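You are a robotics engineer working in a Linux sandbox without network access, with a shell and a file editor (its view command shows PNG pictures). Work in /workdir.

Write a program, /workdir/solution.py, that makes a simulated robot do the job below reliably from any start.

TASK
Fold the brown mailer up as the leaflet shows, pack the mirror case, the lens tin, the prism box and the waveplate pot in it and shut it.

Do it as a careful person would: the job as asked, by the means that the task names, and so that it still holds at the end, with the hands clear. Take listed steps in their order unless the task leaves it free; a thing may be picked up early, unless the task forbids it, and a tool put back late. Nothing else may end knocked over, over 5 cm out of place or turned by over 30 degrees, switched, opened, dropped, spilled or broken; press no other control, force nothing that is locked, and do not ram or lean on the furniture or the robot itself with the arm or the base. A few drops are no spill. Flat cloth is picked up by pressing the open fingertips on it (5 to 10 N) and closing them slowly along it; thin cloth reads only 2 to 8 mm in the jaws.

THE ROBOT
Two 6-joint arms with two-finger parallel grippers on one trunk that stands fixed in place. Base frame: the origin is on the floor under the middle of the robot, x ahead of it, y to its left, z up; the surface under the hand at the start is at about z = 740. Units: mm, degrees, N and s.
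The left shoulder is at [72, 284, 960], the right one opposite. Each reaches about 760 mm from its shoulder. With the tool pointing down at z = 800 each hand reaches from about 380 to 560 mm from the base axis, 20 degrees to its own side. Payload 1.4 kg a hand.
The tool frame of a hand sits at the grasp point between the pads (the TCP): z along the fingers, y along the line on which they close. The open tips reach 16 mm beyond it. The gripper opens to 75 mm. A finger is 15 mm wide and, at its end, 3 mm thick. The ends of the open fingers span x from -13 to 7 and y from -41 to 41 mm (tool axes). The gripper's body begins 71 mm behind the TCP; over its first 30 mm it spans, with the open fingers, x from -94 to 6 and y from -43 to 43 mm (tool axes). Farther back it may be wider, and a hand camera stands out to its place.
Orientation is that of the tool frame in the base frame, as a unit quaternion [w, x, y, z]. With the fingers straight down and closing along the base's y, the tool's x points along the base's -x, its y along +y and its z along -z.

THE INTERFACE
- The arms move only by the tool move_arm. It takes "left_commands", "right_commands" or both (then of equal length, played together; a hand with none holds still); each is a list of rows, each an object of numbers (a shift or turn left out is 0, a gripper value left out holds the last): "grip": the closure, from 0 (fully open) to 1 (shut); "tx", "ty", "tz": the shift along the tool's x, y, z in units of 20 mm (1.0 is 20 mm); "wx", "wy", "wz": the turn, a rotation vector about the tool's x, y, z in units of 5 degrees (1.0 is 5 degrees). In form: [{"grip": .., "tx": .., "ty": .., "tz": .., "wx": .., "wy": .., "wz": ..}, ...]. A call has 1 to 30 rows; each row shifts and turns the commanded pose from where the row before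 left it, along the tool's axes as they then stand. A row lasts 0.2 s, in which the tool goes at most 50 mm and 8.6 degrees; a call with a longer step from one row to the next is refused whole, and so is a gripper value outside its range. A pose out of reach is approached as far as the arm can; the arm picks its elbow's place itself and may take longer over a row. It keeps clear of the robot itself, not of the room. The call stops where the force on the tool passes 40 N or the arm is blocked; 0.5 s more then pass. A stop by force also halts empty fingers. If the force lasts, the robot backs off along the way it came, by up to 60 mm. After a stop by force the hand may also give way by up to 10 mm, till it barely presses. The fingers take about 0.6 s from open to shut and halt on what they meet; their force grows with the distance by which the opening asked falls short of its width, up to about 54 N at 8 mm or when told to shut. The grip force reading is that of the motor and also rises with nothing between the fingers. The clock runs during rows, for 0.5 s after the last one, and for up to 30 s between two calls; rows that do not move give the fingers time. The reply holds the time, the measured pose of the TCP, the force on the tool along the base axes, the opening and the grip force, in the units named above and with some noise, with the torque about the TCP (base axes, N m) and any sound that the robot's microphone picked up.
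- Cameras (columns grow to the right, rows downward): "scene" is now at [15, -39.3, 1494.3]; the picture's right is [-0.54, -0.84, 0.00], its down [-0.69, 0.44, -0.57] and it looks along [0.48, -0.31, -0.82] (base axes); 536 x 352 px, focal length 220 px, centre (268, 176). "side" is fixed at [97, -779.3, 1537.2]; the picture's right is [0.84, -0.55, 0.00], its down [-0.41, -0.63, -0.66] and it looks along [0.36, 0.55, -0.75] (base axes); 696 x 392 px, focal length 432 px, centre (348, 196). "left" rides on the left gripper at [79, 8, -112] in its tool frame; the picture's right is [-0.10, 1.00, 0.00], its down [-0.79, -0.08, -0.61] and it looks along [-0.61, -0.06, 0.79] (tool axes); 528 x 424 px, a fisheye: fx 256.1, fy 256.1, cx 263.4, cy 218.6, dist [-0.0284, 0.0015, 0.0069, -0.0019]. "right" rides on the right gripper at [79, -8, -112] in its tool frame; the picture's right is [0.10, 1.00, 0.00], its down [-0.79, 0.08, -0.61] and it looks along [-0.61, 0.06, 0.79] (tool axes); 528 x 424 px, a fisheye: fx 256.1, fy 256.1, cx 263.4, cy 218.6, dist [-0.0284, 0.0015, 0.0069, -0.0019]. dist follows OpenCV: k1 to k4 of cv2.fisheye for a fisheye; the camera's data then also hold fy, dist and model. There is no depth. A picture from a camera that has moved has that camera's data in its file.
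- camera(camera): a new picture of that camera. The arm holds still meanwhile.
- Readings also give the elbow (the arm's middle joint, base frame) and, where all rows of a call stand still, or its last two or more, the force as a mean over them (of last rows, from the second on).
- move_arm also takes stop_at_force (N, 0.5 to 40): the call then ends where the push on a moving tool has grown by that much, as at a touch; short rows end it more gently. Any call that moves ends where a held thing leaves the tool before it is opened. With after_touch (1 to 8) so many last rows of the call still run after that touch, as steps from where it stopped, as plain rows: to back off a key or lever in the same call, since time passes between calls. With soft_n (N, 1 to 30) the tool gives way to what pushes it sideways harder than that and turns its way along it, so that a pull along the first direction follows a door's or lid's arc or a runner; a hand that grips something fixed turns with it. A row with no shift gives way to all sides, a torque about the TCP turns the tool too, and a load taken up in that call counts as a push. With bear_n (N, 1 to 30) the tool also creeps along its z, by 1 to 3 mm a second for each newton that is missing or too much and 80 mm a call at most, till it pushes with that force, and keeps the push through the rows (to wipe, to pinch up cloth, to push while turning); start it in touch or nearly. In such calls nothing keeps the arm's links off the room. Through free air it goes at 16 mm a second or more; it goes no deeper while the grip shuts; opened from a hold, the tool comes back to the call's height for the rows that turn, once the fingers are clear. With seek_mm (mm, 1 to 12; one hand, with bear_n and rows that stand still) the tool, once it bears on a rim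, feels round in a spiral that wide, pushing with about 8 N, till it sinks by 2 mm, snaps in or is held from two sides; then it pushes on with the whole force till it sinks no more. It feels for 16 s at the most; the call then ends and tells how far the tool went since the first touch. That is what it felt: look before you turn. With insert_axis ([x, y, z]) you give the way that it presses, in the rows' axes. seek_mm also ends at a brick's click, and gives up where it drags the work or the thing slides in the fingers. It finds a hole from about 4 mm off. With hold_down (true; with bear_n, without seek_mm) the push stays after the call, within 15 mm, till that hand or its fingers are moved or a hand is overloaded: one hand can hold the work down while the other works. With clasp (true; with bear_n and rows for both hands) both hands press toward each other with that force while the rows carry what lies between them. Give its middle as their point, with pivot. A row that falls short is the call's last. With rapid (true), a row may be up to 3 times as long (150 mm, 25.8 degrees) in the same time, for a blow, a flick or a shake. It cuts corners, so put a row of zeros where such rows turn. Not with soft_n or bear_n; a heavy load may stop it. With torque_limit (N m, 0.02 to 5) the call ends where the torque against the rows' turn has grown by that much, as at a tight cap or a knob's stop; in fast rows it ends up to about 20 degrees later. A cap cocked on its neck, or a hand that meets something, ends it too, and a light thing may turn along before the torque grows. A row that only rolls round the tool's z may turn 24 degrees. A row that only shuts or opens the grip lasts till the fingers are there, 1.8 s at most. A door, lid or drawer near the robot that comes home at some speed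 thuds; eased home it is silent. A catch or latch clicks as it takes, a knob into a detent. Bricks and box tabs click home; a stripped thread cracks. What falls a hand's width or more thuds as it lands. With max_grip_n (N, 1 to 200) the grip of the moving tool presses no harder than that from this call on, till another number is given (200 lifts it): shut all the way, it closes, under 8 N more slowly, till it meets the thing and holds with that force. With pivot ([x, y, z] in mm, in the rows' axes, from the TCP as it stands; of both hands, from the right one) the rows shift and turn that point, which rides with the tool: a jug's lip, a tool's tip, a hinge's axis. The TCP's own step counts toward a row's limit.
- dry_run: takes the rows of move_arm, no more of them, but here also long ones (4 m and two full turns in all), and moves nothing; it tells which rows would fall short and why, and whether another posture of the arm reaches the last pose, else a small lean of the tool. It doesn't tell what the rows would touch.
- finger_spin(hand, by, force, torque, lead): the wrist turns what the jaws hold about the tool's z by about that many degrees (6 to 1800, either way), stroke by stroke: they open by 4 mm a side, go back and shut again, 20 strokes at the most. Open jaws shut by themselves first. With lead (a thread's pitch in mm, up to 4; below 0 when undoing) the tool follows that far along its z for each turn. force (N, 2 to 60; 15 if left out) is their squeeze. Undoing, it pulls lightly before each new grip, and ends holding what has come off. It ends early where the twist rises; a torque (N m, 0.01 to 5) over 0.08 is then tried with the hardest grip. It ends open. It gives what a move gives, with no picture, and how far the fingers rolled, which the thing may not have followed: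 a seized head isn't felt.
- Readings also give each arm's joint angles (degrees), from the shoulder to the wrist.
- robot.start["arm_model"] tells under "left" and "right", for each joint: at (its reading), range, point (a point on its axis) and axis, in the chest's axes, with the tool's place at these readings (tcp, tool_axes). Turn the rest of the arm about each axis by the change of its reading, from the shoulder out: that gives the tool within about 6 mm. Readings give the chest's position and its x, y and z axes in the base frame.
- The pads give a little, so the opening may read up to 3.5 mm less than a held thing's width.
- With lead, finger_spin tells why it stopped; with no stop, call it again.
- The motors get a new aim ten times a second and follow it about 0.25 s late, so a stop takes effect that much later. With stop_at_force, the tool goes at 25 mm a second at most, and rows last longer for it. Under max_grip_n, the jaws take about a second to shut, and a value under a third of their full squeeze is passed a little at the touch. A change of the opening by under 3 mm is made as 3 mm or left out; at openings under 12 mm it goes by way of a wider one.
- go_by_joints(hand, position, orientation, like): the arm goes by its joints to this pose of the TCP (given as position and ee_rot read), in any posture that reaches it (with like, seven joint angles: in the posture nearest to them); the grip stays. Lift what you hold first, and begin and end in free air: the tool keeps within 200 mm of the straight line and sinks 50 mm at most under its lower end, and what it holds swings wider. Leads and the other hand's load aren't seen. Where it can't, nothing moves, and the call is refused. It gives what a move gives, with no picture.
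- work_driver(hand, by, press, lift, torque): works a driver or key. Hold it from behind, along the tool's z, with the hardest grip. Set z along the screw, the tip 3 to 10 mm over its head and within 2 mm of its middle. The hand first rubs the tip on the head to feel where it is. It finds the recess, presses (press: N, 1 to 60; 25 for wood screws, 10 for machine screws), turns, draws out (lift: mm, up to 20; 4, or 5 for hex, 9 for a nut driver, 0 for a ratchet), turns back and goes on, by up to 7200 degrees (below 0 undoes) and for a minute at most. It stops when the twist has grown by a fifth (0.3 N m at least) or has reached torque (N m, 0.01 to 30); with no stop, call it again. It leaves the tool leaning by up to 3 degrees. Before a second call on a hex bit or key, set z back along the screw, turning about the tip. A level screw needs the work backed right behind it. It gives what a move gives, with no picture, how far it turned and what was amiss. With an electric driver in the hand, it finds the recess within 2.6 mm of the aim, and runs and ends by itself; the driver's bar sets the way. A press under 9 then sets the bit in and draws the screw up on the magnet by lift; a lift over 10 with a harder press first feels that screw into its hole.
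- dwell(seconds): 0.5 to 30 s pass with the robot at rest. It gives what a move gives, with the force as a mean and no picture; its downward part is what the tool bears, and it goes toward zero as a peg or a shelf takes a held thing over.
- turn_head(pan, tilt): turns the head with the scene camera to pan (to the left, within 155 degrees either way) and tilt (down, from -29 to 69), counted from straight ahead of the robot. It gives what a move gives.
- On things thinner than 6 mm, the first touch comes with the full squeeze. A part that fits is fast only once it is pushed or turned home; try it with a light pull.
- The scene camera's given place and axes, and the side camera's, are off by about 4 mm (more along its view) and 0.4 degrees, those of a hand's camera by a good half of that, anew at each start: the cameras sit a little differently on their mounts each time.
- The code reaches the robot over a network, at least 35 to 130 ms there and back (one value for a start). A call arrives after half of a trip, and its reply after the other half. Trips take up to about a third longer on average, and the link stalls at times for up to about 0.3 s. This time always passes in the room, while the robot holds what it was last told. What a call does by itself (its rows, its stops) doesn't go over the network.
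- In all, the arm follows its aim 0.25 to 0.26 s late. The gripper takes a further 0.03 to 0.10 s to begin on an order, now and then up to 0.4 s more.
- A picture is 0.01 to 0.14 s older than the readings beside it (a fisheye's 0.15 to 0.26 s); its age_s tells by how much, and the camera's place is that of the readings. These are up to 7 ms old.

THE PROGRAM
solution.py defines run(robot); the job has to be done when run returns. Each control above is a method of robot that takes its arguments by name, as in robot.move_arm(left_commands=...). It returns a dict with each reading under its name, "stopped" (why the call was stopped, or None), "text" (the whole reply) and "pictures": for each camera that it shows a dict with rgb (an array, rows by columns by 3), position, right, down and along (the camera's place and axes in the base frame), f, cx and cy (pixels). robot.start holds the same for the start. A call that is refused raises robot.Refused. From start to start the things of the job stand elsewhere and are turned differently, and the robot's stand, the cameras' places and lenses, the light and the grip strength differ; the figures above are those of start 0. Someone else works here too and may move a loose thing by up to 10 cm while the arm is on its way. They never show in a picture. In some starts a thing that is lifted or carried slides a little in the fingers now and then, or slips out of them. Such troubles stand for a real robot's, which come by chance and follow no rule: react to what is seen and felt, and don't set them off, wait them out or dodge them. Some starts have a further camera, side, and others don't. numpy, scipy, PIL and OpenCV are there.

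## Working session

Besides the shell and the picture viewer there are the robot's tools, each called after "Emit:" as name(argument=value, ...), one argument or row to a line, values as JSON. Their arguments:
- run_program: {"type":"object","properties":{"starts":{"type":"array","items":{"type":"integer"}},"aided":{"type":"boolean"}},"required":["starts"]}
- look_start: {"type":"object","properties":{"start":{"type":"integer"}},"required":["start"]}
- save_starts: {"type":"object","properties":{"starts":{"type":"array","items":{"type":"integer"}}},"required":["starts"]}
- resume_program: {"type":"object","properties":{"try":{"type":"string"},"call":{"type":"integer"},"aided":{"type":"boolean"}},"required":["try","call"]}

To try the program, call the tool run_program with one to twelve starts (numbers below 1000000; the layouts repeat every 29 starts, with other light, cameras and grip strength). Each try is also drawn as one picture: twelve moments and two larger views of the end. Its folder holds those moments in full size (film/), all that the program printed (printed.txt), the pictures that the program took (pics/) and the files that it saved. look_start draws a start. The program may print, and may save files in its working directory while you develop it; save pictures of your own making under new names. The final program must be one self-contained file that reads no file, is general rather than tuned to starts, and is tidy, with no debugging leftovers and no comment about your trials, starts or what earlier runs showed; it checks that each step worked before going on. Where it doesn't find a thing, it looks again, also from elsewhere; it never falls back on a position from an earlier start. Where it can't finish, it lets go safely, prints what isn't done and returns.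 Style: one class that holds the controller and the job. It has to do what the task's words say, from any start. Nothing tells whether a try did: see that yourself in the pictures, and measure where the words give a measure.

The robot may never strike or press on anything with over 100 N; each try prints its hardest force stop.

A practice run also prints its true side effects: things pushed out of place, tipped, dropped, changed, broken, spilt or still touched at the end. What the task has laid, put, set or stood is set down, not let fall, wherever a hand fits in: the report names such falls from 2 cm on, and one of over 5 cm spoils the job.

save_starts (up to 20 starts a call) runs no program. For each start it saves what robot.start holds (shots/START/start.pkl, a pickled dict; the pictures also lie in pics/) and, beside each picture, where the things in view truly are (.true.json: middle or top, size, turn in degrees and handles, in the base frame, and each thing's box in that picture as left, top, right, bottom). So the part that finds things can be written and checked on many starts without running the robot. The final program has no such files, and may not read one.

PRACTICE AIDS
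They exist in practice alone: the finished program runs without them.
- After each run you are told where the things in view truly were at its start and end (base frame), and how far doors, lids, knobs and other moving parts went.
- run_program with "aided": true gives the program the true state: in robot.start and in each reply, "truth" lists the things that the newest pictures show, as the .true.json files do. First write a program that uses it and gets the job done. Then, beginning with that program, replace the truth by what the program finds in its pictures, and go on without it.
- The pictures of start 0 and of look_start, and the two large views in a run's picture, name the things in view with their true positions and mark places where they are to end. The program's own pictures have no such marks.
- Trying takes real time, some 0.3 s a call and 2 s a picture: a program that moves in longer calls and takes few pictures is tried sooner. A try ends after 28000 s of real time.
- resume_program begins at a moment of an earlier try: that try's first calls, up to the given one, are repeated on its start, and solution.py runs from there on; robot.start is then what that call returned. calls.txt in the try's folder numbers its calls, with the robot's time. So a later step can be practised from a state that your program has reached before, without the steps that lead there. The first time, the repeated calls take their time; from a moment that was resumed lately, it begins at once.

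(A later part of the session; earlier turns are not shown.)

View /workdir/tmp/a.png

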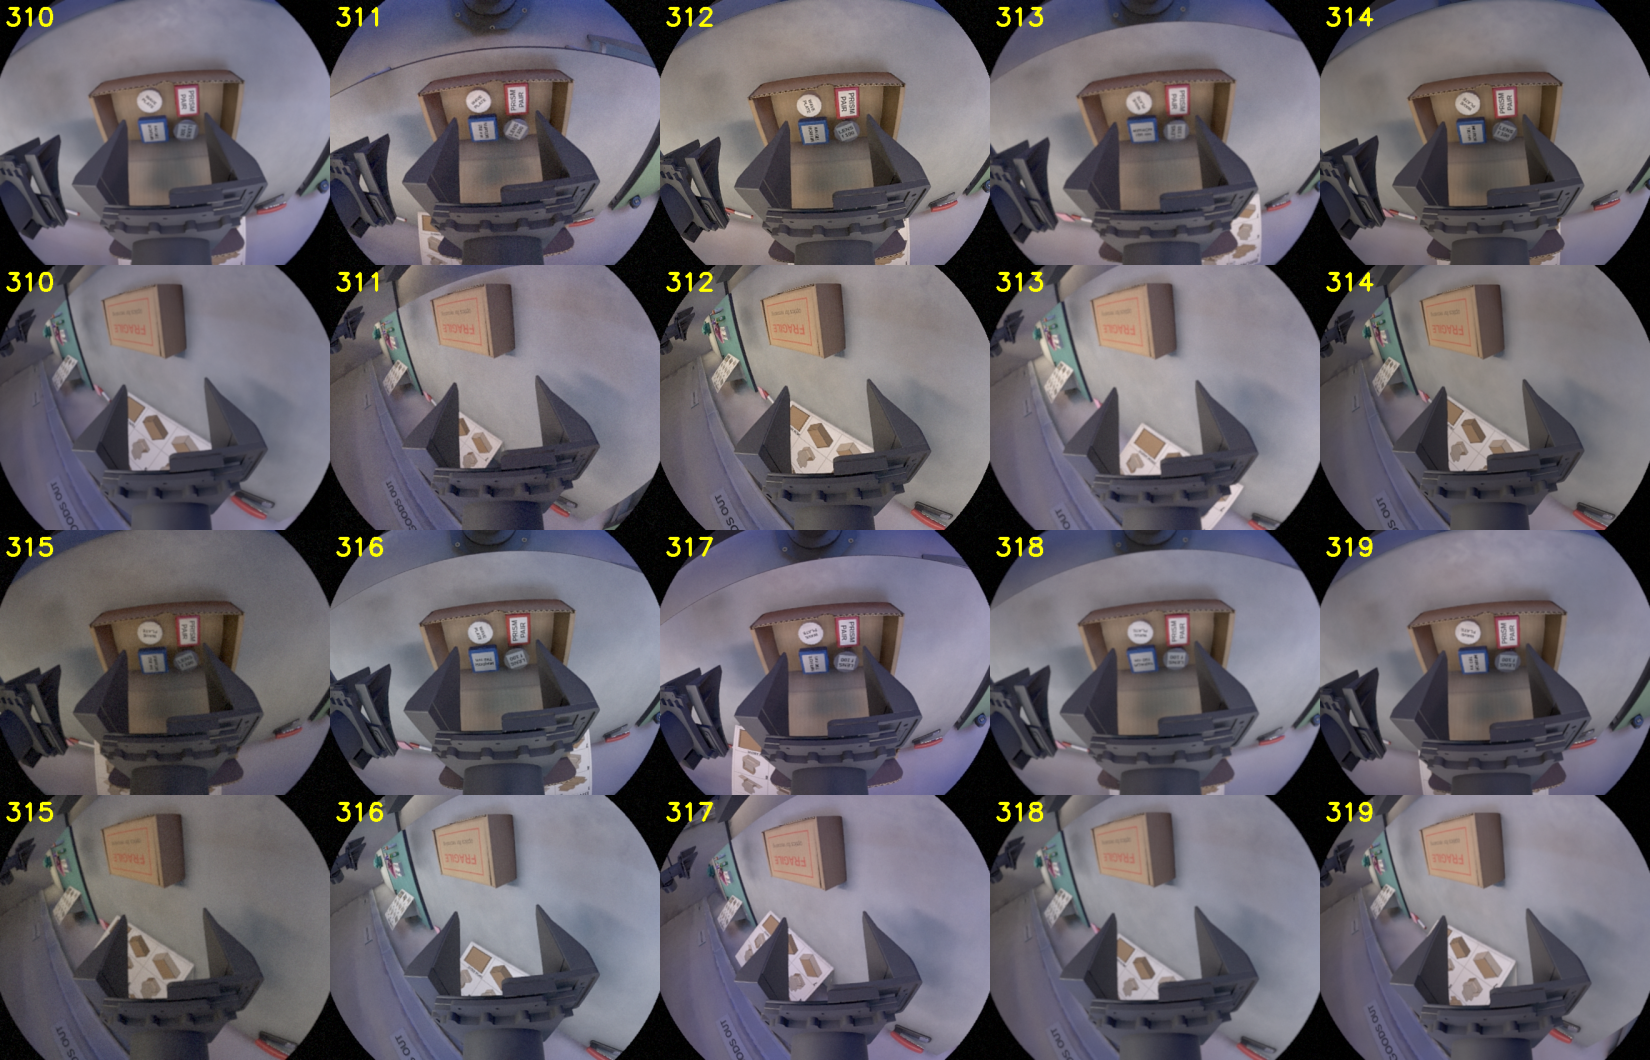

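```bash
cd /workdir && grep -n -i "stop" runs/088_start319/calls.txt | head -10; head -c 3000 runs/088_start319/calls.txt; echo; ls runs/088_start319/pics | head -40
```

```text
1 4.6 s move_arm
2 5.3 s go_by_joints
3 6.1 s go_by_joints
4 7.5 s turn_head
5 7.5 s camera
6 7.8 s camera
7 12.7 s move_arm
8 12.7 s camera
9 16.6 s move_arm
10 16.6 s camera
11 20.3 s move_arm
12 20.4 s camera
13 23.3 s move_arm
14 23.3 s camera
15 27.8 s move_arm
16 28.5 s go_by_joints
17 31.5 s move_arm
18 31.5 s camera
19 35.6 s move_arm
20 35.6 s camera
21 39.5 s move_arm
22 39.6 s camera
23 43.3 s move_arm
24 43.3 s camera
25 46.5 s move_arm
26 47.2 s go_by_joints
27 47.3 s camera
28 48.5 s camera
29 48.9 s camera
30 50.2 s move_arm
31 51.0 s go_by_joints
32 51.7 s go_by_joints
33 51.7 s camera
34 54.5 s camera
35 58.1 s move_arm
36 58.2 s camera
37 59.2 s move_arm
38 60.0 s move_arm
39 61.1 s move_arm
40 62.7 s move_arm
41 63.7 s move_arm
42 67.7 s move_arm
43 68.4 s move_arm
44 69.6 s move_arm
45 71.1 s move_arm
46 72.1 s move_arm
47 73.4 s move_arm
48 76.0 s move_arm
49 76.7 s go_by_joints
50 77.5 s go_by_joints
51 77.5 s camera
52 84.3 s move_arm
53 84.3 s camera
54 85.9 s move_arm
55 86.6 s move_arm
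56 87.8 s move_arm
57 89.5 s move_arm
58 90.5 s move_arm
59 94.3 s move_arm
60 95.1 s move_arm
61 96.2 s move_arm
62 97.8 s move_arm
63 98.8 s move_arm
64 99.9 s move_arm
65 102.7 s move_arm
66 103.5 s go_by_joints
67 104.2 s go_by_joints
68 104.3 s camera
69 107.0 s camera
70 112.5 s move_arm
71 113.7 s move_arm
72 115.7 s move_arm
73 122.3 s move_arm
74 123.4 s move_arm
75 124.6 s move_arm
76 126.4 s move_arm
77 127.9 s move_arm
78 128.9 s move_arm
79 130.1 s move_arm
80 131.2 s move_arm
81 133.0 s move_arm
82 134.5 s move_arm
83 135.5 s move_arm
84 139.5 s move_arm
85 140.2 s go_by_joints
86 141.0 s go_by_joints
87 141.1 s camera
88 146.4 s move_arm
89 147.6 s move_arm
90 149.6 s move_arm
91 153.3 s move_arm
92 154.7 s move_arm
93 155.5 s move_arm
94 156.4 s move_arm
95 158.0 s move_arm
96 162.4 s move_arm
97 163.2 s go_by_joints
98 163.9 s go_by_joints
99 164.0 s camera
100 168.3 s move_arm
101 169.4 s move_arm
102 171.4 s move_arm
103 172.8 s move_arm
104 173.5 s move_arm
105 174.3 s move_arm
106 175.2 s move_arm
107 176.8 s move_arm
108 180.8 s move_arm
109 181.6 s go_by_joints
110 182.4 s go_by_joints
111 182.4 s camera
112 187.5 s move_arm
113 187.6 s camera
114 191.8 s move_arm
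115 191.8 s camera
116 197.6 s move_arm
117 197.6 s camera
118 203.8 s move_arm
119 203.9 s camera
120 209.4 s move_arm
121 210.2 s go_by_joints
122 215.0 s move_arm
123 215.0 s camera
124 219.6 s move_arm
125 219.6 s camera
126 225.9 s move_arm
127 226.0 s camera
128 232.8 s move_arm
129 232.9 s camera
130 239.1 s move_arm
131 239.9 s go_by_joints
132 239.9 s camera
133 242.2 s camera
134 242.8 s camera
135 246.7 s move_arm
136 248.1 s move_arm
137 250.4 s move_arm
138 250.5 s camera
139 254.0 s move_arm
140 254.9 s move_arm
141 257.7 s move_arm
142 258.7 s move_arm
143 259.6 s move_arm
144 261.1 s move_arm
145 262.5 s move_arm
146 264.9 s move_arm
147 265.8 s move_arm
148 266.8 s move_arm
149 268.1 s move_arm
150 269.5 s move_arm
151 270.7 s move_arm
152 
000_left.json
000_left.png
000_right.json
000_right.png
000_scene.json
000_scene.png
000_side.json
000_side.png
006_scene.json
006_scene.png
007_scene.json
007_scene.png
009_left.json
009_left.png
012_left.json
012_left.png
014_left.json
014_left.png
017_left.json
017_left.png
022_right.json
022_right.png
025_right.json
025_right.png
027_right.json
027_right.png
030_right.json
030_right.png
033_scene.json
033_scene.png
034_scene.json
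034_scene.png
035_scene.json
035_scene.png
039_scene.json
039_scene.png
040_scene.json
040_scene.png
042_left.json
042_left.png
```

```bash
cd /workdir && ls src && wc -l src/*.py && grep -n "def " solution.py | head -150
```

```text
a_head.py
b_arm.py
c_fold.py
d_see.py
e_things.py
f_job.py
   297 src/a_head.py
   422 src/b_arm.py
   423 src/c_fold.py
   159 src/d_see.py
   309 src/e_things.py
   242 src/f_job.py
  1852 total
105:def pose(place=(0, 0, 0), axes=np.eye(3)):
111:def turn(x=0., y=0., z=0.):
116:def turn_of(axes):
121:def shift(values):
126:def flat(x, y, yaw):
131:def yaw_of(frame):
135:def wrap(angle, period=360):
139:def inverse(frame):
143:def apply(frame, points):
147:def unit(vector):
152:def polar(angle):
156:def lean(heading, x=0., y=0.):
161:def aim(point, axes, force=(0, 0, 0), width=None, finger=0.):
167:def blend(first, second, share):
176:def swept(hinge, axis, angle, radius, behind=0.):
186:def camera_pose(picture):
191:def project(picture, camera, points):
205:def top_view(picture, camera, low, size, step, level=TABLE):
213:def cast(camera, points, level=TABLE):
219:def fill(image, corners, value=1):
224:def blur(image, sigma):
228:def grow(mask, radius):
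232:def footprint(name, place=(0, 0, 0), margin=0.):
242:def thing_template(name, yaw, drift, step, ground):
256:def creases(**values):
261:def panel_frames(angles):
272:def panel_corners(angles):
278:def panel_distances(angles, points):
287:def outline_points(step=4):
302:    def __init__(self, robot):
328:    def new_arm(self, hand):
338:    def chain(self, hand, joints):
350:    def true_chain(self, hand, joints, errors=None):
363:    def safe_range(self, hand):
370:    def solve(self, hand, target, joints, chain=None):
389:    def posture(self, hand, target):
398:    def read_tool(self, hand):
402:    def read_joints(self, hand):
406:    def tool(self, hand):
412:    def aimed(self, hand):
416:    def tip(self, hand):
420:    def miss(self, hand):
424:    def work(self):
428:    def resync(self, hand):
434:    def call(self, name, **arguments):
445:    def in_base(self, point, frame=None):
451:    def move(self, paths, frame=None, mm=35., degrees=6., still=0):
482:    def spheres(self, hand, joints):
495:    def trunk_gap(self, hand, joints):
500:    def clearance(self, hand, postures, obstacle):
509:    def swing(self, goals, frame=None, still=0):
538:    def command(self, hand, joints, force, width):
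550:    def send(self, commands):
586:    def guide(self, paths, axes, frame=None, **pace):
601:    def reaches(self, hand, waypoint, frame=WORLD):
610:    def skirt(self, hand, waypoint):
616:    def facing(self, hand, point):
621:    def home(self, *hands):
627:    def anchor(self, *hands):
638:    def look(self, hand):
646:    def card_edges(picture, camera, points, normals, reach):
671:    def fit_blank(self, picture, camera, reaches=(25, 18, 10, 6, 4, 3, 3)):
685:    def fit_arms(self):
687:        def unpack(values):
691:        def misses(values):
710:    def view_blank(self, hand):
720:    def assign(self, worker):
725:    def hold(self, hand, point, axes, force, **spreads):
738:    def rise(self, *hands, height=110.):
747:    def pinching(self, height=35., force=(0, 0, 0), width=0., y=-67.):
751:    def pinch(self, hand, grip):
767:    def unpinch(self):
773:    def release(self):
779:    def take_hold(self, worker):
793:    def lies_at(self, goal, mm, degrees):
796:    def withdraw(self, hand):
800:    def carry(self, hand, goal):
814:    def lift_front_edge(self, worker, holder):
816:        def holding(pull=0.):
819:        def lifting(angle, push=0., lift=0., radius=195.4, down=0.):
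840:    def front_wall(angle, radius, slant, push):
844:    def loosen_walls(self, worker):
866:    def fold_back_wall(self, holder):
870:        def pushing(angle, radius, slant, push, inward=0.):
888:    def fold_front_wall(self, worker):
904:    def fold_ears(self, worker):
906:        def pushing(end, angle, heading, x, y, behind, push=1.5):
929:    def rolling(point, x, y, width=0., force=(0, 0, 0)):
933:    def outer_wall(self, angle, radius, x, y, push):
937:    def raise_side(self, worker):
953:    def square_back_wall(self, worker):
955:        def behind(x, y, push=0.):
965:    def roll_side(self, worker):
967:        def topping(angle, behind, width, push):
971:        def standing(angle, radius, x, y, width, push):
975:        def lowering(angle, slant, radius, push, margin):
980:        def squeezing(height, pull=0., width=None, x=104.8):
1022:    def straighten(self):
1028:    def hold_wall(self, holder):
1032:    def fold_wing(self, worker):
1034:        def pushing(angle, heading, x, y, push, behind=4.):
1055:    def fold_tuck(self, worker):
1057:        def gripping(lid, tuck, width, depth=33., pull=0.):
1077:    def shut_lid(self, worker):
1079:        def hooking(lid, inset, out, tilt, width, push=0., behind=1.5, squeeze=0.):
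1084:        def spanning(lid, tuck, push, squeeze):
1107:    def press_lid(self, worker):
1108:        def pressing(y, height, force=0.):
1117:    def glance(self, pan=0):
1125:    def hidden(self, camera, low, shape, step):
1137:    def card_view(self, picture, camera, low, size, step):
1164:    def silhouette(camera, frame, angles, low, shape, step):
1171:    def search_mailer(self, picture, camera, angles, yaws):
1183:    def fit_mailer(self, picture, camera, mailer, angles, spreads):
1197:        def state(values):
1201:        def drawn(values):
1206:        def missed(values, sigma):
1211:        def cost(values, miss, limit):
1232:    def locate(self, *outcomes, hand=None, **spreads):
1258:    def survey(self):
1276:    def match_thing(picture, camera, name, middle, reach, step, taken=(), inside=False):
1299:    def match_things(self, picture, camera, names, taken=()):
1313:    def find_things(self):
1318:        def search(picture, camera):
1338:    def holding(place, heading, pitch, height, width=None):
1342:    def grasp(self, hand, name, place, pitches):
1361:    def can_hold(self, hand, place, heading, pitch):
1364:    def pick(self, hand, name, pitches):
1390:    def holds(self):
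1394:    def bear(self, path, frame=None, **pace):
1400:    def let_go(self):
1407:    def set_down(self, place):
1415:    def crowded(self, goal):
1426:    def swept_by(self, shapes):
1432:    def bare_table(self):
1445:    def nearer_hand(self, name):
1448:    def is_ready(self, name, crowded):
1456:    def parking(self, hand, name, pitch, crowded, pitches):
1471:    def arc(self, hand, start, end, pitch, height):
1481:    def set_aside(self, name, crowded):
1498:    def make_ready(self, name):
1508:    def leave_box(self, hand, pitch):
1514:    def put_in(self, name):
1516:        def placing(x, y, height):
1546:    def look_inside(self, hand='left'):
1561:    def take_back(self):
1577:    def calibrate(self, views):
1602:    def stroke(self, goal):
1626:    def slide(self, goal, press=6.):
1628:        def touching(hand, point, height=0., force=(0, 0, 0)):
```

View /workdir/runs/088_start319/film.png

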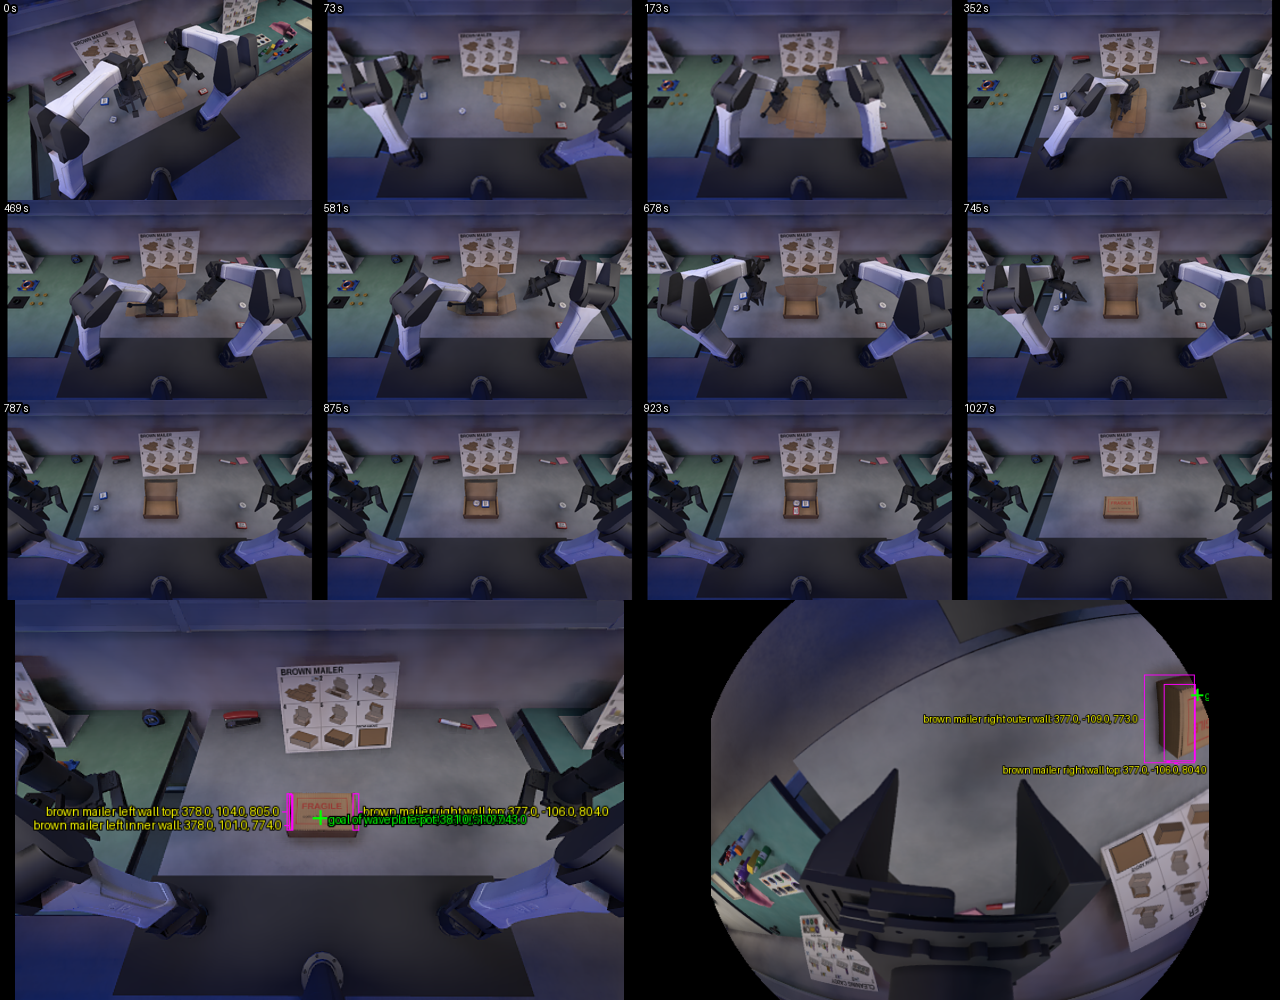

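```bash
cd /workdir && sed -n 1572,1818p solution.py
```

```text
        else:
            self.let_go()

    # ------------------------------------------------------------------ laying the blank out

    def calibrate(self, views):
        """Learns the errors of the arms and of the scene camera from views of the flat blank."""
        self.lies.append([*self.mailer[:2, 3], yaw_of(self.mailer)])
        middle, known = apply(self.mailer, MIDDLE), len(self.views)
        start = self.mailer
        for hand in HANDS:
            out = -SIDE[hand]
            for x, y, z, heading, ahead, outward in views:
                point = (x, out * y + .5 * middle[1], z)
                heading = out * heading + .5 * np.degrees(np.arctan2(middle[1], 400))
                self.swing({hand: aim(point, lean(heading, ahead, out * outward), width=75)}, WORLD, still=2)
                self.view_blank(hand)
            self.home(hand)
        self.mailer = start
        self.locate()
        stayed = np.abs(self.mailer - start)[:2, 3].max() < 4 and abs(yaw_of(inverse(start) @ self.mailer)) < 1
        worked = stayed and all(sum(view[0] == hand for view in self.views[known:]) > 1 for hand in HANDS)
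        if not worked:
            del self.views[known:]
        frame = self.fit_arms()
        if not worked:
            raise RuntimeError('the hand cameras have not seen the blank lie still')
        self.mailer = frame
        self.eye_error += self.fit_mailer(*self.glance(), self.mailer, {}, {'camera': 1}).eye

    def stroke(self, goal):
        """Plans as much of the way to a lie as two fingertips can slide the blank: their tracks on the table."""
        start = np.r_[apply(self.mailer, MIDDLE)[:2], yaw_of(self.mailer)]
        end = np.r_[apply(flat(*goal), MIDDLE)[:2], start[2] + wrap(goal[2] - start[2])]
        spots = np.array([(x, y, CARD + 1) for x in range(-220, 221, 20) for y in range(-110, 301, 20)
                          if abs(x) < (85 if y > 115 else 230 if abs(y) < 50 else 145)]) - MIDDLE
        apart = np.linalg.norm(spots[:, None] - spots, axis=-1)
        for share in (1, .7, .5, .35, .2):
            lies = np.linspace(start, start + share * (end - start), 6)
            tracks = np.array([apply(flat(*lie), spots) for lie in lies])
            strain = {}
            for hand in HANDS:
                distances = self.facing(hand, tracks)[1]
                fits = ((tracks[..., 0] > 305) & (distances > 245) & (distances < 535)).all(0)
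                strain[hand] = np.where(fits, np.maximum(distances.max(0) - 430, 0), np.inf)
            clear = (tracks[:, :, None, 1] - tracks[:, None, :, 1]).min(0) > 180
            merit = np.minimum(apart, 330) - .5 * (strain['left'][:, None] + strain['right'])
            merit[~clear | (apart <= 250)] = -np.inf
            if merit.max() > -np.inf:
                pair = np.unravel_index(merit.argmax(), merit.shape)
                frame = flat(*lies[-1]) @ pose(np.negative(MIDDLE))
                return {hand: tracks[:, spot] for hand, spot in zip(HANDS, pair)}, frame
        raise RuntimeError('the mailer is out of reach')

    def slide(self, goal, press=6.):
        """Presses two fingertips on the flat blank and slides it toward a lie."""
        def touching(hand, point, height=0., force=(0, 0, 0)):
            bearing, distance = self.facing(hand, point)
            pitch = np.clip((distance - 380) / 5, 0, 30)
            return aim(point + (0, 0, height), turn(z=bearing) @ lean(0, -pitch), force, 0)

        tracks, frame = self.stroke(goal)
        paths = {hand: [touching(hand, point, 0, (.5 * press + .4) * along - (0, 0, press))
                        for point, along in zip(track, unit(np.gradient(track, axis=0)))]
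                 for hand, track in tracks.items()}
        self.swing({hand: touching(hand, track[0], 90) for hand, track in tracks.items()}, WORLD)
        self.move({hand: [touching(hand, track[0], 12)] for hand, track in tracks.items()}, WORLD)
        self.move({hand: [touching(hand, track[0]), touching(hand, track[0], 0, (0, 0, -press)), paths[hand][0]]
                   for hand, track in tracks.items()}, WORLD, mm=5)
        self.move({hand: path[1:-1] for hand, path in paths.items()}, WORLD, mm=12)
        self.guide({hand: path[-1:] for hand, path in paths.items()}, (1, 1, 0), WORLD, mm=12)
        self.move({hand: [touching(hand, track[-1], 0, (0, 0, -press))] for hand, track in tracks.items()}, WORLD)
        self.rise(*HANDS, height=90)
        self.mailer = frame
        self.home()
        self.locate(place=25)

    def find_blank(self):
        """Finds the flat blank, learns from it and chooses to which side its lid is to point."""
        self.survey()
        self.calibrate(FIRST_VIEWS)
        self.first = min(HANDS, key=lambda hand: abs(wrap(SIDEWAYS[hand][2] - yaw_of(self.mailer))))

    def clear_table(self):
        """Sets aside the things that are in the way of the folding or hard to reach."""
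        self.find_things()
        self.table = self.bare_table()
        for attempt in range(8):
            crowded = self.crowded(SIDEWAYS[self.first])
            waiting = [name for name in self.things if not self.is_ready(name, crowded)]
            if waiting:
                self.set_aside(waiting[attempt % len(waiting)], crowded)
                self.find_things()

    def lay_out(self):
        """Slides the blank to the table's middle, with its lid to one side."""
        for _ in range(6):
            if self.lies_at(SIDEWAYS[self.first], 14, 4.5):
                self.calibrate(SECOND_VIEWS)
                return
            self.slide(SIDEWAYS[self.first])

    # ------------------------------------------------------------------ checks

    def blank_is_known(self):
        self.locate(place=25)
        return bool(self.views)

    def table_is_clear(self):
        self.locate(place=25)
        crowded = self.crowded(SIDEWAYS[self.first])
        return len(self.things) == len(THINGS) and all(self.is_ready(name, crowded) for name in self.things)

    def blank_is_laid_out(self):
        self.locate()
        return self.lies_at(SIDEWAYS[self.first], 20, 6)

    def walls_are_loose(self, _):
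        self.locate(*[creases(front_wall=front, back_wall=back) for front, back in ((28, 8), (5, 8), (0, 0))],
                    place=6, front_wall=6, back_wall=2)
        return self.angles['front wall'] > 14

    def back_wall_stands(self, _):
        self.locate(*[creases(back_wall=angle, left_back_ear=-angle / 9, right_back_ear=-angle / 9)
                      for angle in (86, 50, 8)], front_wall=5, back_wall=10, lid=3)
        return self.angles['back wall'] > 78

    def front_wall_stands(self, _):
        self.locate(*[creases(front_wall=angle, left_front_ear=-angle / 9, right_front_ear=-angle / 9)
                      for angle in (87, 55, 20)], front_wall=10, back_wall=5, lid=2)
        return self.angles['front wall'] > 74

    def ears_are_in(self, worker):
        ears = f'{worker} front ear', f'{worker} back ear'
        self.locate(dict.fromkeys(ears, 90), dict.fromkeys(ears, 0), place=6, back_wall=5)
        return self.angles[ears[1]] > 45

    def side_is_raised(self, worker):
        wall = f'{worker} outer wall'
        self.locate({wall: 40}, {wall: 0}, place=6, back_wall=3, **{wall: 8})
        return self.angles[wall] > 26

    def back_wall_is_square(self, _):
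        self.locate(creases(back_wall=88), {}, place=4, back_wall=5)
        return self.angles['back wall'] > 85

    def side_is_locked(self, worker):
        panels = [f'{worker} {name}' for name in ('outer wall', 'wall top', 'inner wall')]
        self.locate(*[dict(zip(panels, angles)) for angles in ((90, 85, 95), (45, 50, 25), (40, 0, 0))], place=6, lid=2)
        if self.angles[panels[0]] < 80:
            self.tabs[worker] = 0
        return self.tabs[worker] > 0

    def wing_is_folded(self, worker):
        wing = f'{worker} wing'
        self.locate(*[{wing: angle} for angle in (96, 55, 5)], lid=4, **{wing: 10})
        return self.angles[wing] > 88

    def flap_is_folded(self, _):
        self.locate(creases(lid=-15, tuck_flap=55), {}, lid=6, tuck_flap=10)
        return self.angles['tuck flap'] > 35

    def is_packed(self, name):
        """A thing that has been taken over the box is packed if it is seen in there, or else nowhere outside."""
        if name not in self.look_inside():
            self.find_things()
        self.home()
        self.locate(lid=3, tuck_flap=3, left_wing=6, right_wing=6)
        return name in self.packed

    def is_shut(self, worker):
        """From the head a lid that is half open looks like a shut one, so a hand looks from the side."""
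        outcomes = [creases(lid=lid, tuck_flap=tuck) for lid, tuck in ((90, 90), (75, 97), (47, 67), (-10, 55))]
        self.locate(*outcomes, lid=4, tuck_flap=5)
        self.assign(worker)
        self.swing({worker: aim((210, 40, 160), lean(90, 45), width=75)}, still=2)
        self.locate(*outcomes, hand=worker, place=4, lid=8, tuck_flap=5)
        self.home(worker)
        return self.angles['lid'] > 86

    # ------------------------------------------------------------------ the job

    def steps(self):
        """The steps in their order: what each is for, its action, its check and what both are given."""
        first, second = self.first, OTHER[self.first]
        return [
            ('find the blank', self.find_blank, self.blank_is_known),
            ('clear the table', self.clear_table, self.table_is_clear),
            ('lay the blank out', self.lay_out, self.blank_is_laid_out),
            ('loosen the walls', self.loosen_walls, self.walls_are_loose, first),
            ('stand the back wall up', self.fold_back_wall, self.back_wall_stands, first),
            ('stand the front wall up', self.fold_front_wall, self.front_wall_stands, first),
            *[(f'fold the {hand} ears in', self.fold_ears, self.ears_are_in, hand) for hand in (first, second)],
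            *[(f'raise the {hand} side', self.raise_side, self.side_is_raised, hand) for hand in (second, first)],
            ('square the back wall', self.square_back_wall, self.back_wall_is_square, first),
            *[(f'roll the {hand} side in', self.roll_side, self.side_is_locked, hand) for hand in (first, second)],
            *[(f'fold the {hand} wing', self.fold_wing, self.wing_is_folded, hand) for hand in (first, second)],
            ('fold the tuck flap', self.fold_tuck, self.flap_is_folded, 'right'),
            *[(f'pack the {name}', self.put_in, self.is_packed, name) for name in SLOTS],
            ('shut the lid', self.shut_lid, self.is_shut, 'left'),
        ]

    def retreat(self):
        """Sets down what is carried, lets go of the mailer, draws the fingers out of it and takes both hands home."""
        with suppress(RuntimeError):
            if self.carrying:
                self.take_back()
        holder, self.holder, self.carrying = self.holder, None, None
        pinning = {hand: self.now[hand + '_width'] < .8 and self.now[hand + '_contact_force'][2] > 12 for hand in HANDS}
        for hand in sorted(HANDS, key=lambda hand: pinning[hand] or hand == holder):
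            tool, width = self.aimed(hand), self.now[hand + '_width']
            wider = min(75, width + 30) if width > .8 else 0
            for back, opening in () if pinning[hand] else ((0, None), (2, wider), (50, wider), (95, wider)):
                with suppress(RuntimeError):
                    self.move({hand: [aim(apply(tool, (0, 0, TIP - back)), tool[:3, :3], width=opening)]}, WORLD,
                              mm=15, still=2)
            with suppress(RuntimeError):
                self.rise(hand, height=120)
        self.home()

    def attempt(self, purpose, action, check, *arguments):
        """Tries a step once, and tells whether it has worked. After a mishap it frees the hands and looks again."""
        try:
            action(*arguments)
            return check(*arguments)
        except RuntimeError as mishap:
            print(f'Trying to {purpose}: {mishap}')
        self.retreat()
        check(*arguments)
        return False

    def do_job(self):
        for number in range(len(self.steps())):
            step = self.steps()[number]
            try:
                if not any(self.attempt(*step) for _ in range(TRIES)):
                    raise RuntimeError(f'I could not {step[0]}')
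            except Exception as trouble:
                with suppress(RuntimeError):
                    self.retreat()
                print(f'Stopped: {trouble}. Not done:', '; '.join(step[0] for step in self.steps()[number:]))
                return
        print('The mailer is folded, packed and shut.')


def run(robot):
    MailerPacker(robot).do_job()
```

```bash
cd /workdir && sed -n 428,640p solution.py
```

```text
    def resync(self, hand):
        """Takes where the arm has got to as its command, as the robot does after a stop."""
        arm = self.arms[hand]
        arm.command, arm.joints = self.read_tool(hand), self.read_joints(hand)
        arm.force, arm.slack = np.zeros(3), np.zeros(6)

    def call(self, name, **arguments):
        try:
            reply = getattr(self.robot, name)(**arguments)
        except self.robot.Refused as refusal:
            raise RuntimeError(f'{name} was refused: {refusal}') from refusal
        if 'left_position' in reply:
            self.now = reply
        sounds = ' '.join(re.findall(r'heard: (.*)', reply['text']))
        self.tabs['right' if self.side > 0 else 'left'] += sounds.count('click')
        return reply

    def in_base(self, point, frame=None):
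        """A waypoint of a frame, by default the mailer's, in the base frame."""
        frame = self.work() if frame is None else frame
        mirror = np.diag([1., np.sign(np.linalg.det(frame)), 1., 1.])
        return SimpleNamespace(pose=frame @ point.pose @ mirror, force=frame[:3, :3] @ point.force, width=point.width)

    def move(self, paths, frame=None, mm=35., degrees=6., still=0):
        """Takes hands through their waypoints together, in straight lines, by so many mm and degrees a row at most.

        Waypoints are in the mailer frame unless another is given.
        """
        count = max(map(len, paths.values()))
        routes = {}
        for hand, path in paths.items():
            arm = self.arms[hand]
            routes[hand] = route = [SimpleNamespace(pose=self.aimed(hand), force=arm.force, width=arm.width)]
            for point in path + path[-1:] * (count - len(path)):
                route.append(self.in_base(point, frame))
                route[-1].width = route[-2].width if point.width is None else point.width
        steps = {hand: [(self.arms[hand].joints,)] for hand in paths}
        for leg in range(count):
            legs = {hand: route[leg:leg + 2] for hand, route in routes.items()}
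            size = max(max(np.linalg.norm(b.pose[:3, 3] - a.pose[:3, 3]) / mm, np.linalg.norm(b.force - a.force) / 3,
                           np.linalg.norm(turn_of(inverse(a.pose) @ b.pose)) / degrees) for a, b in legs.values())
            for hand, (a, b) in legs.items():
                for share in np.linspace(0, 1, int(size - 1e-3) + 2)[1:]:
                    step = blend(a, b, share)
                    joints, miss = self.solve(hand, step.pose, steps[hand][-1][0])
                    if miss > 6:
                        raise RuntimeError(f'the {hand} hand cannot reach {step.pose[:3, 3].round()}')
                    steps[hand].append((joints, step.force, step.width))
        self.send({hand: [self.command(hand, *step) for step in route[1:] + route[-1:] * still]
                   for hand, route in steps.items()})
        for hand in set(HANDS) - set(paths):
            if self.arms[hand].force[2] < -12 and np.linalg.norm(self.miss(hand)) > 28:
                raise RuntimeError(f'the {hand} hand has lost its hold')

    def spheres(self, hand, joints):
        """Spheres [x, y, z, radius] that together hold an arm at these joints."""
        tool, points, directions = self.true_chain(hand, joints)
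        half = self.arms[hand].width / 2
        housing = points[4] + 64 * directions[4] * np.sign(directions[4] @ (points[4] - points[5]))
        palm, camera, bracket, *fingers = apply(tool, [
            (-44, 0, -95), (84, 0, -116), (0, 0, -120),
            (-30, -half - 10, -60), (-30, half + 10, -60), (0, -half, 8), (0, half, 8)])
        links = [(points[1], 42, points[2], 42), (points[2], 42, points[3], 42), (points[3], 42, housing, 40),
                 (points[4], 40, points[5], 42), (points[5], 42, palm, 52), (camera, 22, bracket, 12),
                 (fingers[0], 36, fingers[2], 10), (fingers[1], 36, fingers[3], 10)]
        return np.concatenate([np.linspace((*a, first), (*b, second), 7) for a, first, b, second in links])

    def trunk_gap(self, hand, joints):
        """How far a hand's camera and palm keep from the trunk, as the robot itself reckons it."""
        points = apply(self.chain(hand, joints)[0], [(81, 0, -116), (-44, 0, -46)])
        return min((np.linalg.norm(points - np.clip(points, *box), axis=1) - (31, 89)).min() for box in TRUNK)

    def clearance(self, hand, postures, obstacle):
        """How far an arm keeps from the mailer, the things, the trunk and some spheres, in each of these postures."""
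        spheres = np.array([self.spheres(hand, joints) for joints in postures])
        points = spheres[..., :3]
        apart = (np.linalg.norm(points[:, :, None] - obstacle[:, :3], axis=-1) - obstacle[:, 3]).min(-1)
        card = panel_distances(self.angles, apply(inverse(self.mailer), points))
        gaps = (np.min([apart, card, points[..., 2] - TABLE - HEIGHT], 0) - spheres[..., 3]).min(1)
        return np.minimum(gaps, [self.trunk_gap(hand, joints) + 15 for joints in postures])

    def swing(self, goals, frame=None, still=0):
        """Takes hands by their joints to a waypoint each, and lifts the arms on the way as far as they need it.

        Jaws that are to shut do so at the start, and jaws that are to open do so at the end.
        """
        routes, widths = {}, {}
        for hand, goal in goals.items():
            arm, goal = self.arms[hand], self.in_base(goal, frame)
            start, (end, miss) = arm.joints, self.posture(hand, goal.pose)
            if miss > 6:
                raise RuntimeError(f'the {hand} hand cannot reach {goal.pose[:3, 3].round()}')
            widths[hand] = arm.width if goal.width is None else goal.width
            arm.width = min(arm.width, widths[hand])
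            other = self.spheres(OTHER[hand], self.arms[OTHER[hand]].joints)
            wanted, risk = np.clip(self.clearance(hand, [start, end], other).min() - 3, 4, 25), np.inf
            for lifts in sorted(product(range(0, 37, 12), repeat=2), key=sum):
                corners = [start, *(np.array([start, end]) - np.outer(lifts, np.eye(6)[1])), end]
                route = np.concatenate([np.linspace(a, b, int(np.ceil(np.abs(b - a).max() / 5)) + 1)[1:]
                                        for a, b in zip(corners, corners[1:])] + [[end]])
                gaps = self.clearance(hand, route, other)
                if gaps.min() >= wanted or np.exp(-gaps / 5).sum() < risk:
                    routes[hand], risk = route, np.exp(-gaps / 5).sum()
                if gaps.min() >= wanted:
                    break
        rows = max(map(len, routes.values())) + still
        self.send({hand: [self.command(hand, joints, np.zeros(3), self.arms[hand].width) for joints in route[:-1]]
                   + [self.command(hand, route[-1], np.zeros(3), widths[hand]) for _ in range(rows - len(route) + 1)]
                   for hand, route in routes.items()})

    def command(self, hand, joints, force, width):
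        """The pose to ask for, so that the soft arm reaches these joints and pushes with this force."""
        arm = self.arms[hand]
        before = arm.command
        tool, points, directions = self.chain(hand, joints)
        torques = (np.cross(apply(tool, (0, 0, TIP)) - points, force) * directions).sum(1)
        arm.slack = np.clip(arm.slack + (joints - arm.joints) / .05, -1, 1)
        asked = joints + arm.slack * PLAY + np.degrees(torques / STIFFNESS)
        arm.command = self.chain(hand, np.clip(asked, *(arm.limits + (.3, -.3)).T))[0]
        arm.joints, arm.force, arm.width = joints, force, width
        return before, arm.command, width

    def send(self, commands):
        """Plays commands in as many rows and calls as they take.

        Card that springs out of the jaws stops a call as if something were lost, and the rest is sent again.
        """
        commands = {hand: list(route) for hand, route in commands.items()}
        while commands[next(iter(commands))]:
            rows, owners = {hand: [] for hand in commands}, []
            for index, together in enumerate(zip(*commands.values())):
                changes = [inverse(before) @ after for before, after, _ in together]
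                parts = int(max(max(np.linalg.norm(change[:3, 3]) / 48, np.linalg.norm(turn_of(change)) / 8.3)
                                for change in changes)) + 1
                if len(owners) + parts > 30:
                    break
                owners += [index] * parts
                for hand, change, (_, _, width) in zip(commands, changes, together):
                    spin = turn_of(change) / parts
                    for part in range(parts):
                        values = np.r_[turn(*-part * spin) @ change[:3, 3] / parts / 20, spin / 5,
                                       np.clip(1 - width / 75, 0, 1)]
                        rows[hand].append(dict(zip(('tx', 'ty', 'tz', 'wx', 'wy', 'wz', 'grip'), values.tolist())))
            reply = self.call('move_arm', **{hand + '_commands': part for hand, part in rows.items()})
            lost = re.search(r'row (\d+).*left the tool', reply['stopped'] or '')
            if (reply['stopped'] and (self.carrying or not lost)) or any('out of reach' in key for key in reply):
                for hand in HANDS:
                    self.resync(hand)
                raise RuntimeError(reply['stopped'] or 'a pose is out of reach')
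            done = owners[min(int(lost[1]), len(owners)) - 1] if lost else owners[-1] + 1
            for hand, route in commands.items():
                del route[:done]
                if lost:
                    route[0] = (self.read_tool(hand), *route[0][1:])
            if lost and len(commands) == 1:
                idle = OTHER[hand]
                self.send({idle: [(self.read_tool(idle), self.arms[idle].command, self.arms[idle].width)]})

    def guide(self, paths, axes, frame=None, **pace):
        """Goes through waypoints one by one, and makes up along these axes for what the soft arms are off at each."""
        frame = self.work() if frame is None else frame
        offsets = {hand: np.zeros(3) for hand in paths}
        for points in zip(*paths.values()):
            for _ in range(2):
                self.move({hand: [SimpleNamespace(**{**vars(point), 'pose': pose(offsets[hand]) @ point.pose})]
                           for hand, point in zip(paths, points)}, frame, **pace)
                misses = [(apply(point.pose, (0, 0, TIP)) - apply(inverse(frame) @ self.tool(hand), (0, 0, TIP))) * axes
                          for hand, point in zip(paths, points)]
                for hand, miss in zip(paths, misses):
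                    offsets[hand] = np.clip(offsets[hand] + .7 * miss, -12, 12)
                if np.abs(misses).max() < 4:
                    break

    def reaches(self, hand, waypoint, frame=WORLD):
        """Whether a hand gets to a waypoint with ease, and keeps clear of the robot there."""
        target = frame @ waypoint.pose
        joints, miss = self.posture(hand, target)
        low, high = self.safe_range(hand)
        wrist = apply(target, (-44, 0, -250)) - self.arms[hand].points[0]
        return (miss < .5 and (joints > low + 3).all() and (joints < high - 3).all()
                and np.hypot(*wrist[:2]) > 190 and self.trunk_gap(hand, joints) > 4)

    def skirt(self, hand, waypoint):
        """Moves a waypoint of the base frame ahead as far as it takes to keep the hand off the trunk."""
        while self.trunk_gap(hand, self.posture(hand, waypoint.pose)[0]) < 8 and waypoint.pose[0, 3] < 380:
            waypoint.pose[0, 3] += 4
        return waypoint

    def facing(self, hand, point):
        """The direction and the distance of a point from an arm's foot."""
        away = (np.asarray(point)[..., :2] - self.arms[hand].points[0][:2]).T
        return np.degrees(np.arctan2(away[1], away[0])).T, np.hypot(*away).T

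    def home(self, *hands):
        """Takes hands that are in free air out to their sides, clear of the scene camera's view."""
        self.swing({hand: aim((240, -SIDE[hand] * 470, 970), lean(-SIDE[hand] * 30), width=75)
                    for hand in hands or HANDS}, WORLD)
        self.anchor(*hands or HANDS)

    def anchor(self, *hands):
        """Gives hands in free air their command anew as a pose, since it drifts over many relative steps."""
        for hand in hands:
            arm = self.arms[hand]
            x, y, z, w = Rotation.from_matrix(arm.command[:3, :3]).as_quat().tolist()
            with suppress(RuntimeError):
                self.call('go_by_joints', hand=hand, position=arm.command[:3, 3].tolist(), orientation=[w, x, y, z],
                          like=self.now[hand + '_joint angles'])

    # ------------------------------------------------------------------ the flat blank

    def look(self, hand):
        """A picture from a hand's camera, with the camera's true pose in the base frame."""
        picture = self.call('camera', camera=hand)['pictures'][hand]
```

```bash
cd /workdir && cat mk.sh && ls dev && cat dev/full.py && cat dev/log.py 2>/dev/null | head -120; ls src; cat build.py | head -40
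```

```text
#!/bin/bash
cd /workdir; cat src/[a-y]_*.py dev/devx.py "$@" > solution.py; python3 -m py_compile solution.py; date
base.py
box.py
ctl.py
devx.py
e1.py
e10.py
e11.py
e12.py
e13.py
e14.py
e15.py
e16.py
e17.py
e18.py
e19.py
e2.py
e20.py
e21.py
e22.py
e23.py
e24.py
e25.py
e26.py
e27.py
e28.py
e29.py
e3.py
e30.py
e31.py
e32.py
e33.py
e34.py
e35.py
e36.py
e4.py
e5.py
e6.py
e7.py
e8.py
e9.py
fault.py
fit0.py
full.py
kin.py
res.py
t.py
upto7.py
x1.py
def job(robot):
    dev(robot).go()
a_head.py
b_arm.py
c_fold.py
d_see.py
e_things.py
f_job.py
"""Builds the final solution.py from src/, without the development hooks."""
import ast, glob, sys
text = ''.join(open(f).read() for f in sorted(glob.glob('/workdir/src/[a-y]_*.py')))
drop = set()
for node in ast.walk(ast.parse(text)):
    if isinstance(node, ast.Expr) and isinstance(node.value, ast.Call) and isinstance(node.value.func, ast.Attribute) \
            and node.value.func.attr in ('note', 'remark', 'report'):
        drop |= set(range(node.lineno, node.end_lineno + 1))
lines = [line for number, line in enumerate(text.split('\n'), 1) if number not in drop]
text = '\n'.join(lines).rstrip() + '\n\n\ndef run(robot):\n    MailerPacker(robot).do_job()\n'
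compile(text, 'solution.py', 'exec')
open(sys.argv[1] if sys.argv[1:] else '/workdir/solution.py', 'w').write(text)
print(len(text.split('\n')), 'lines, longest', max(map(len, text.split('\n'))))
```

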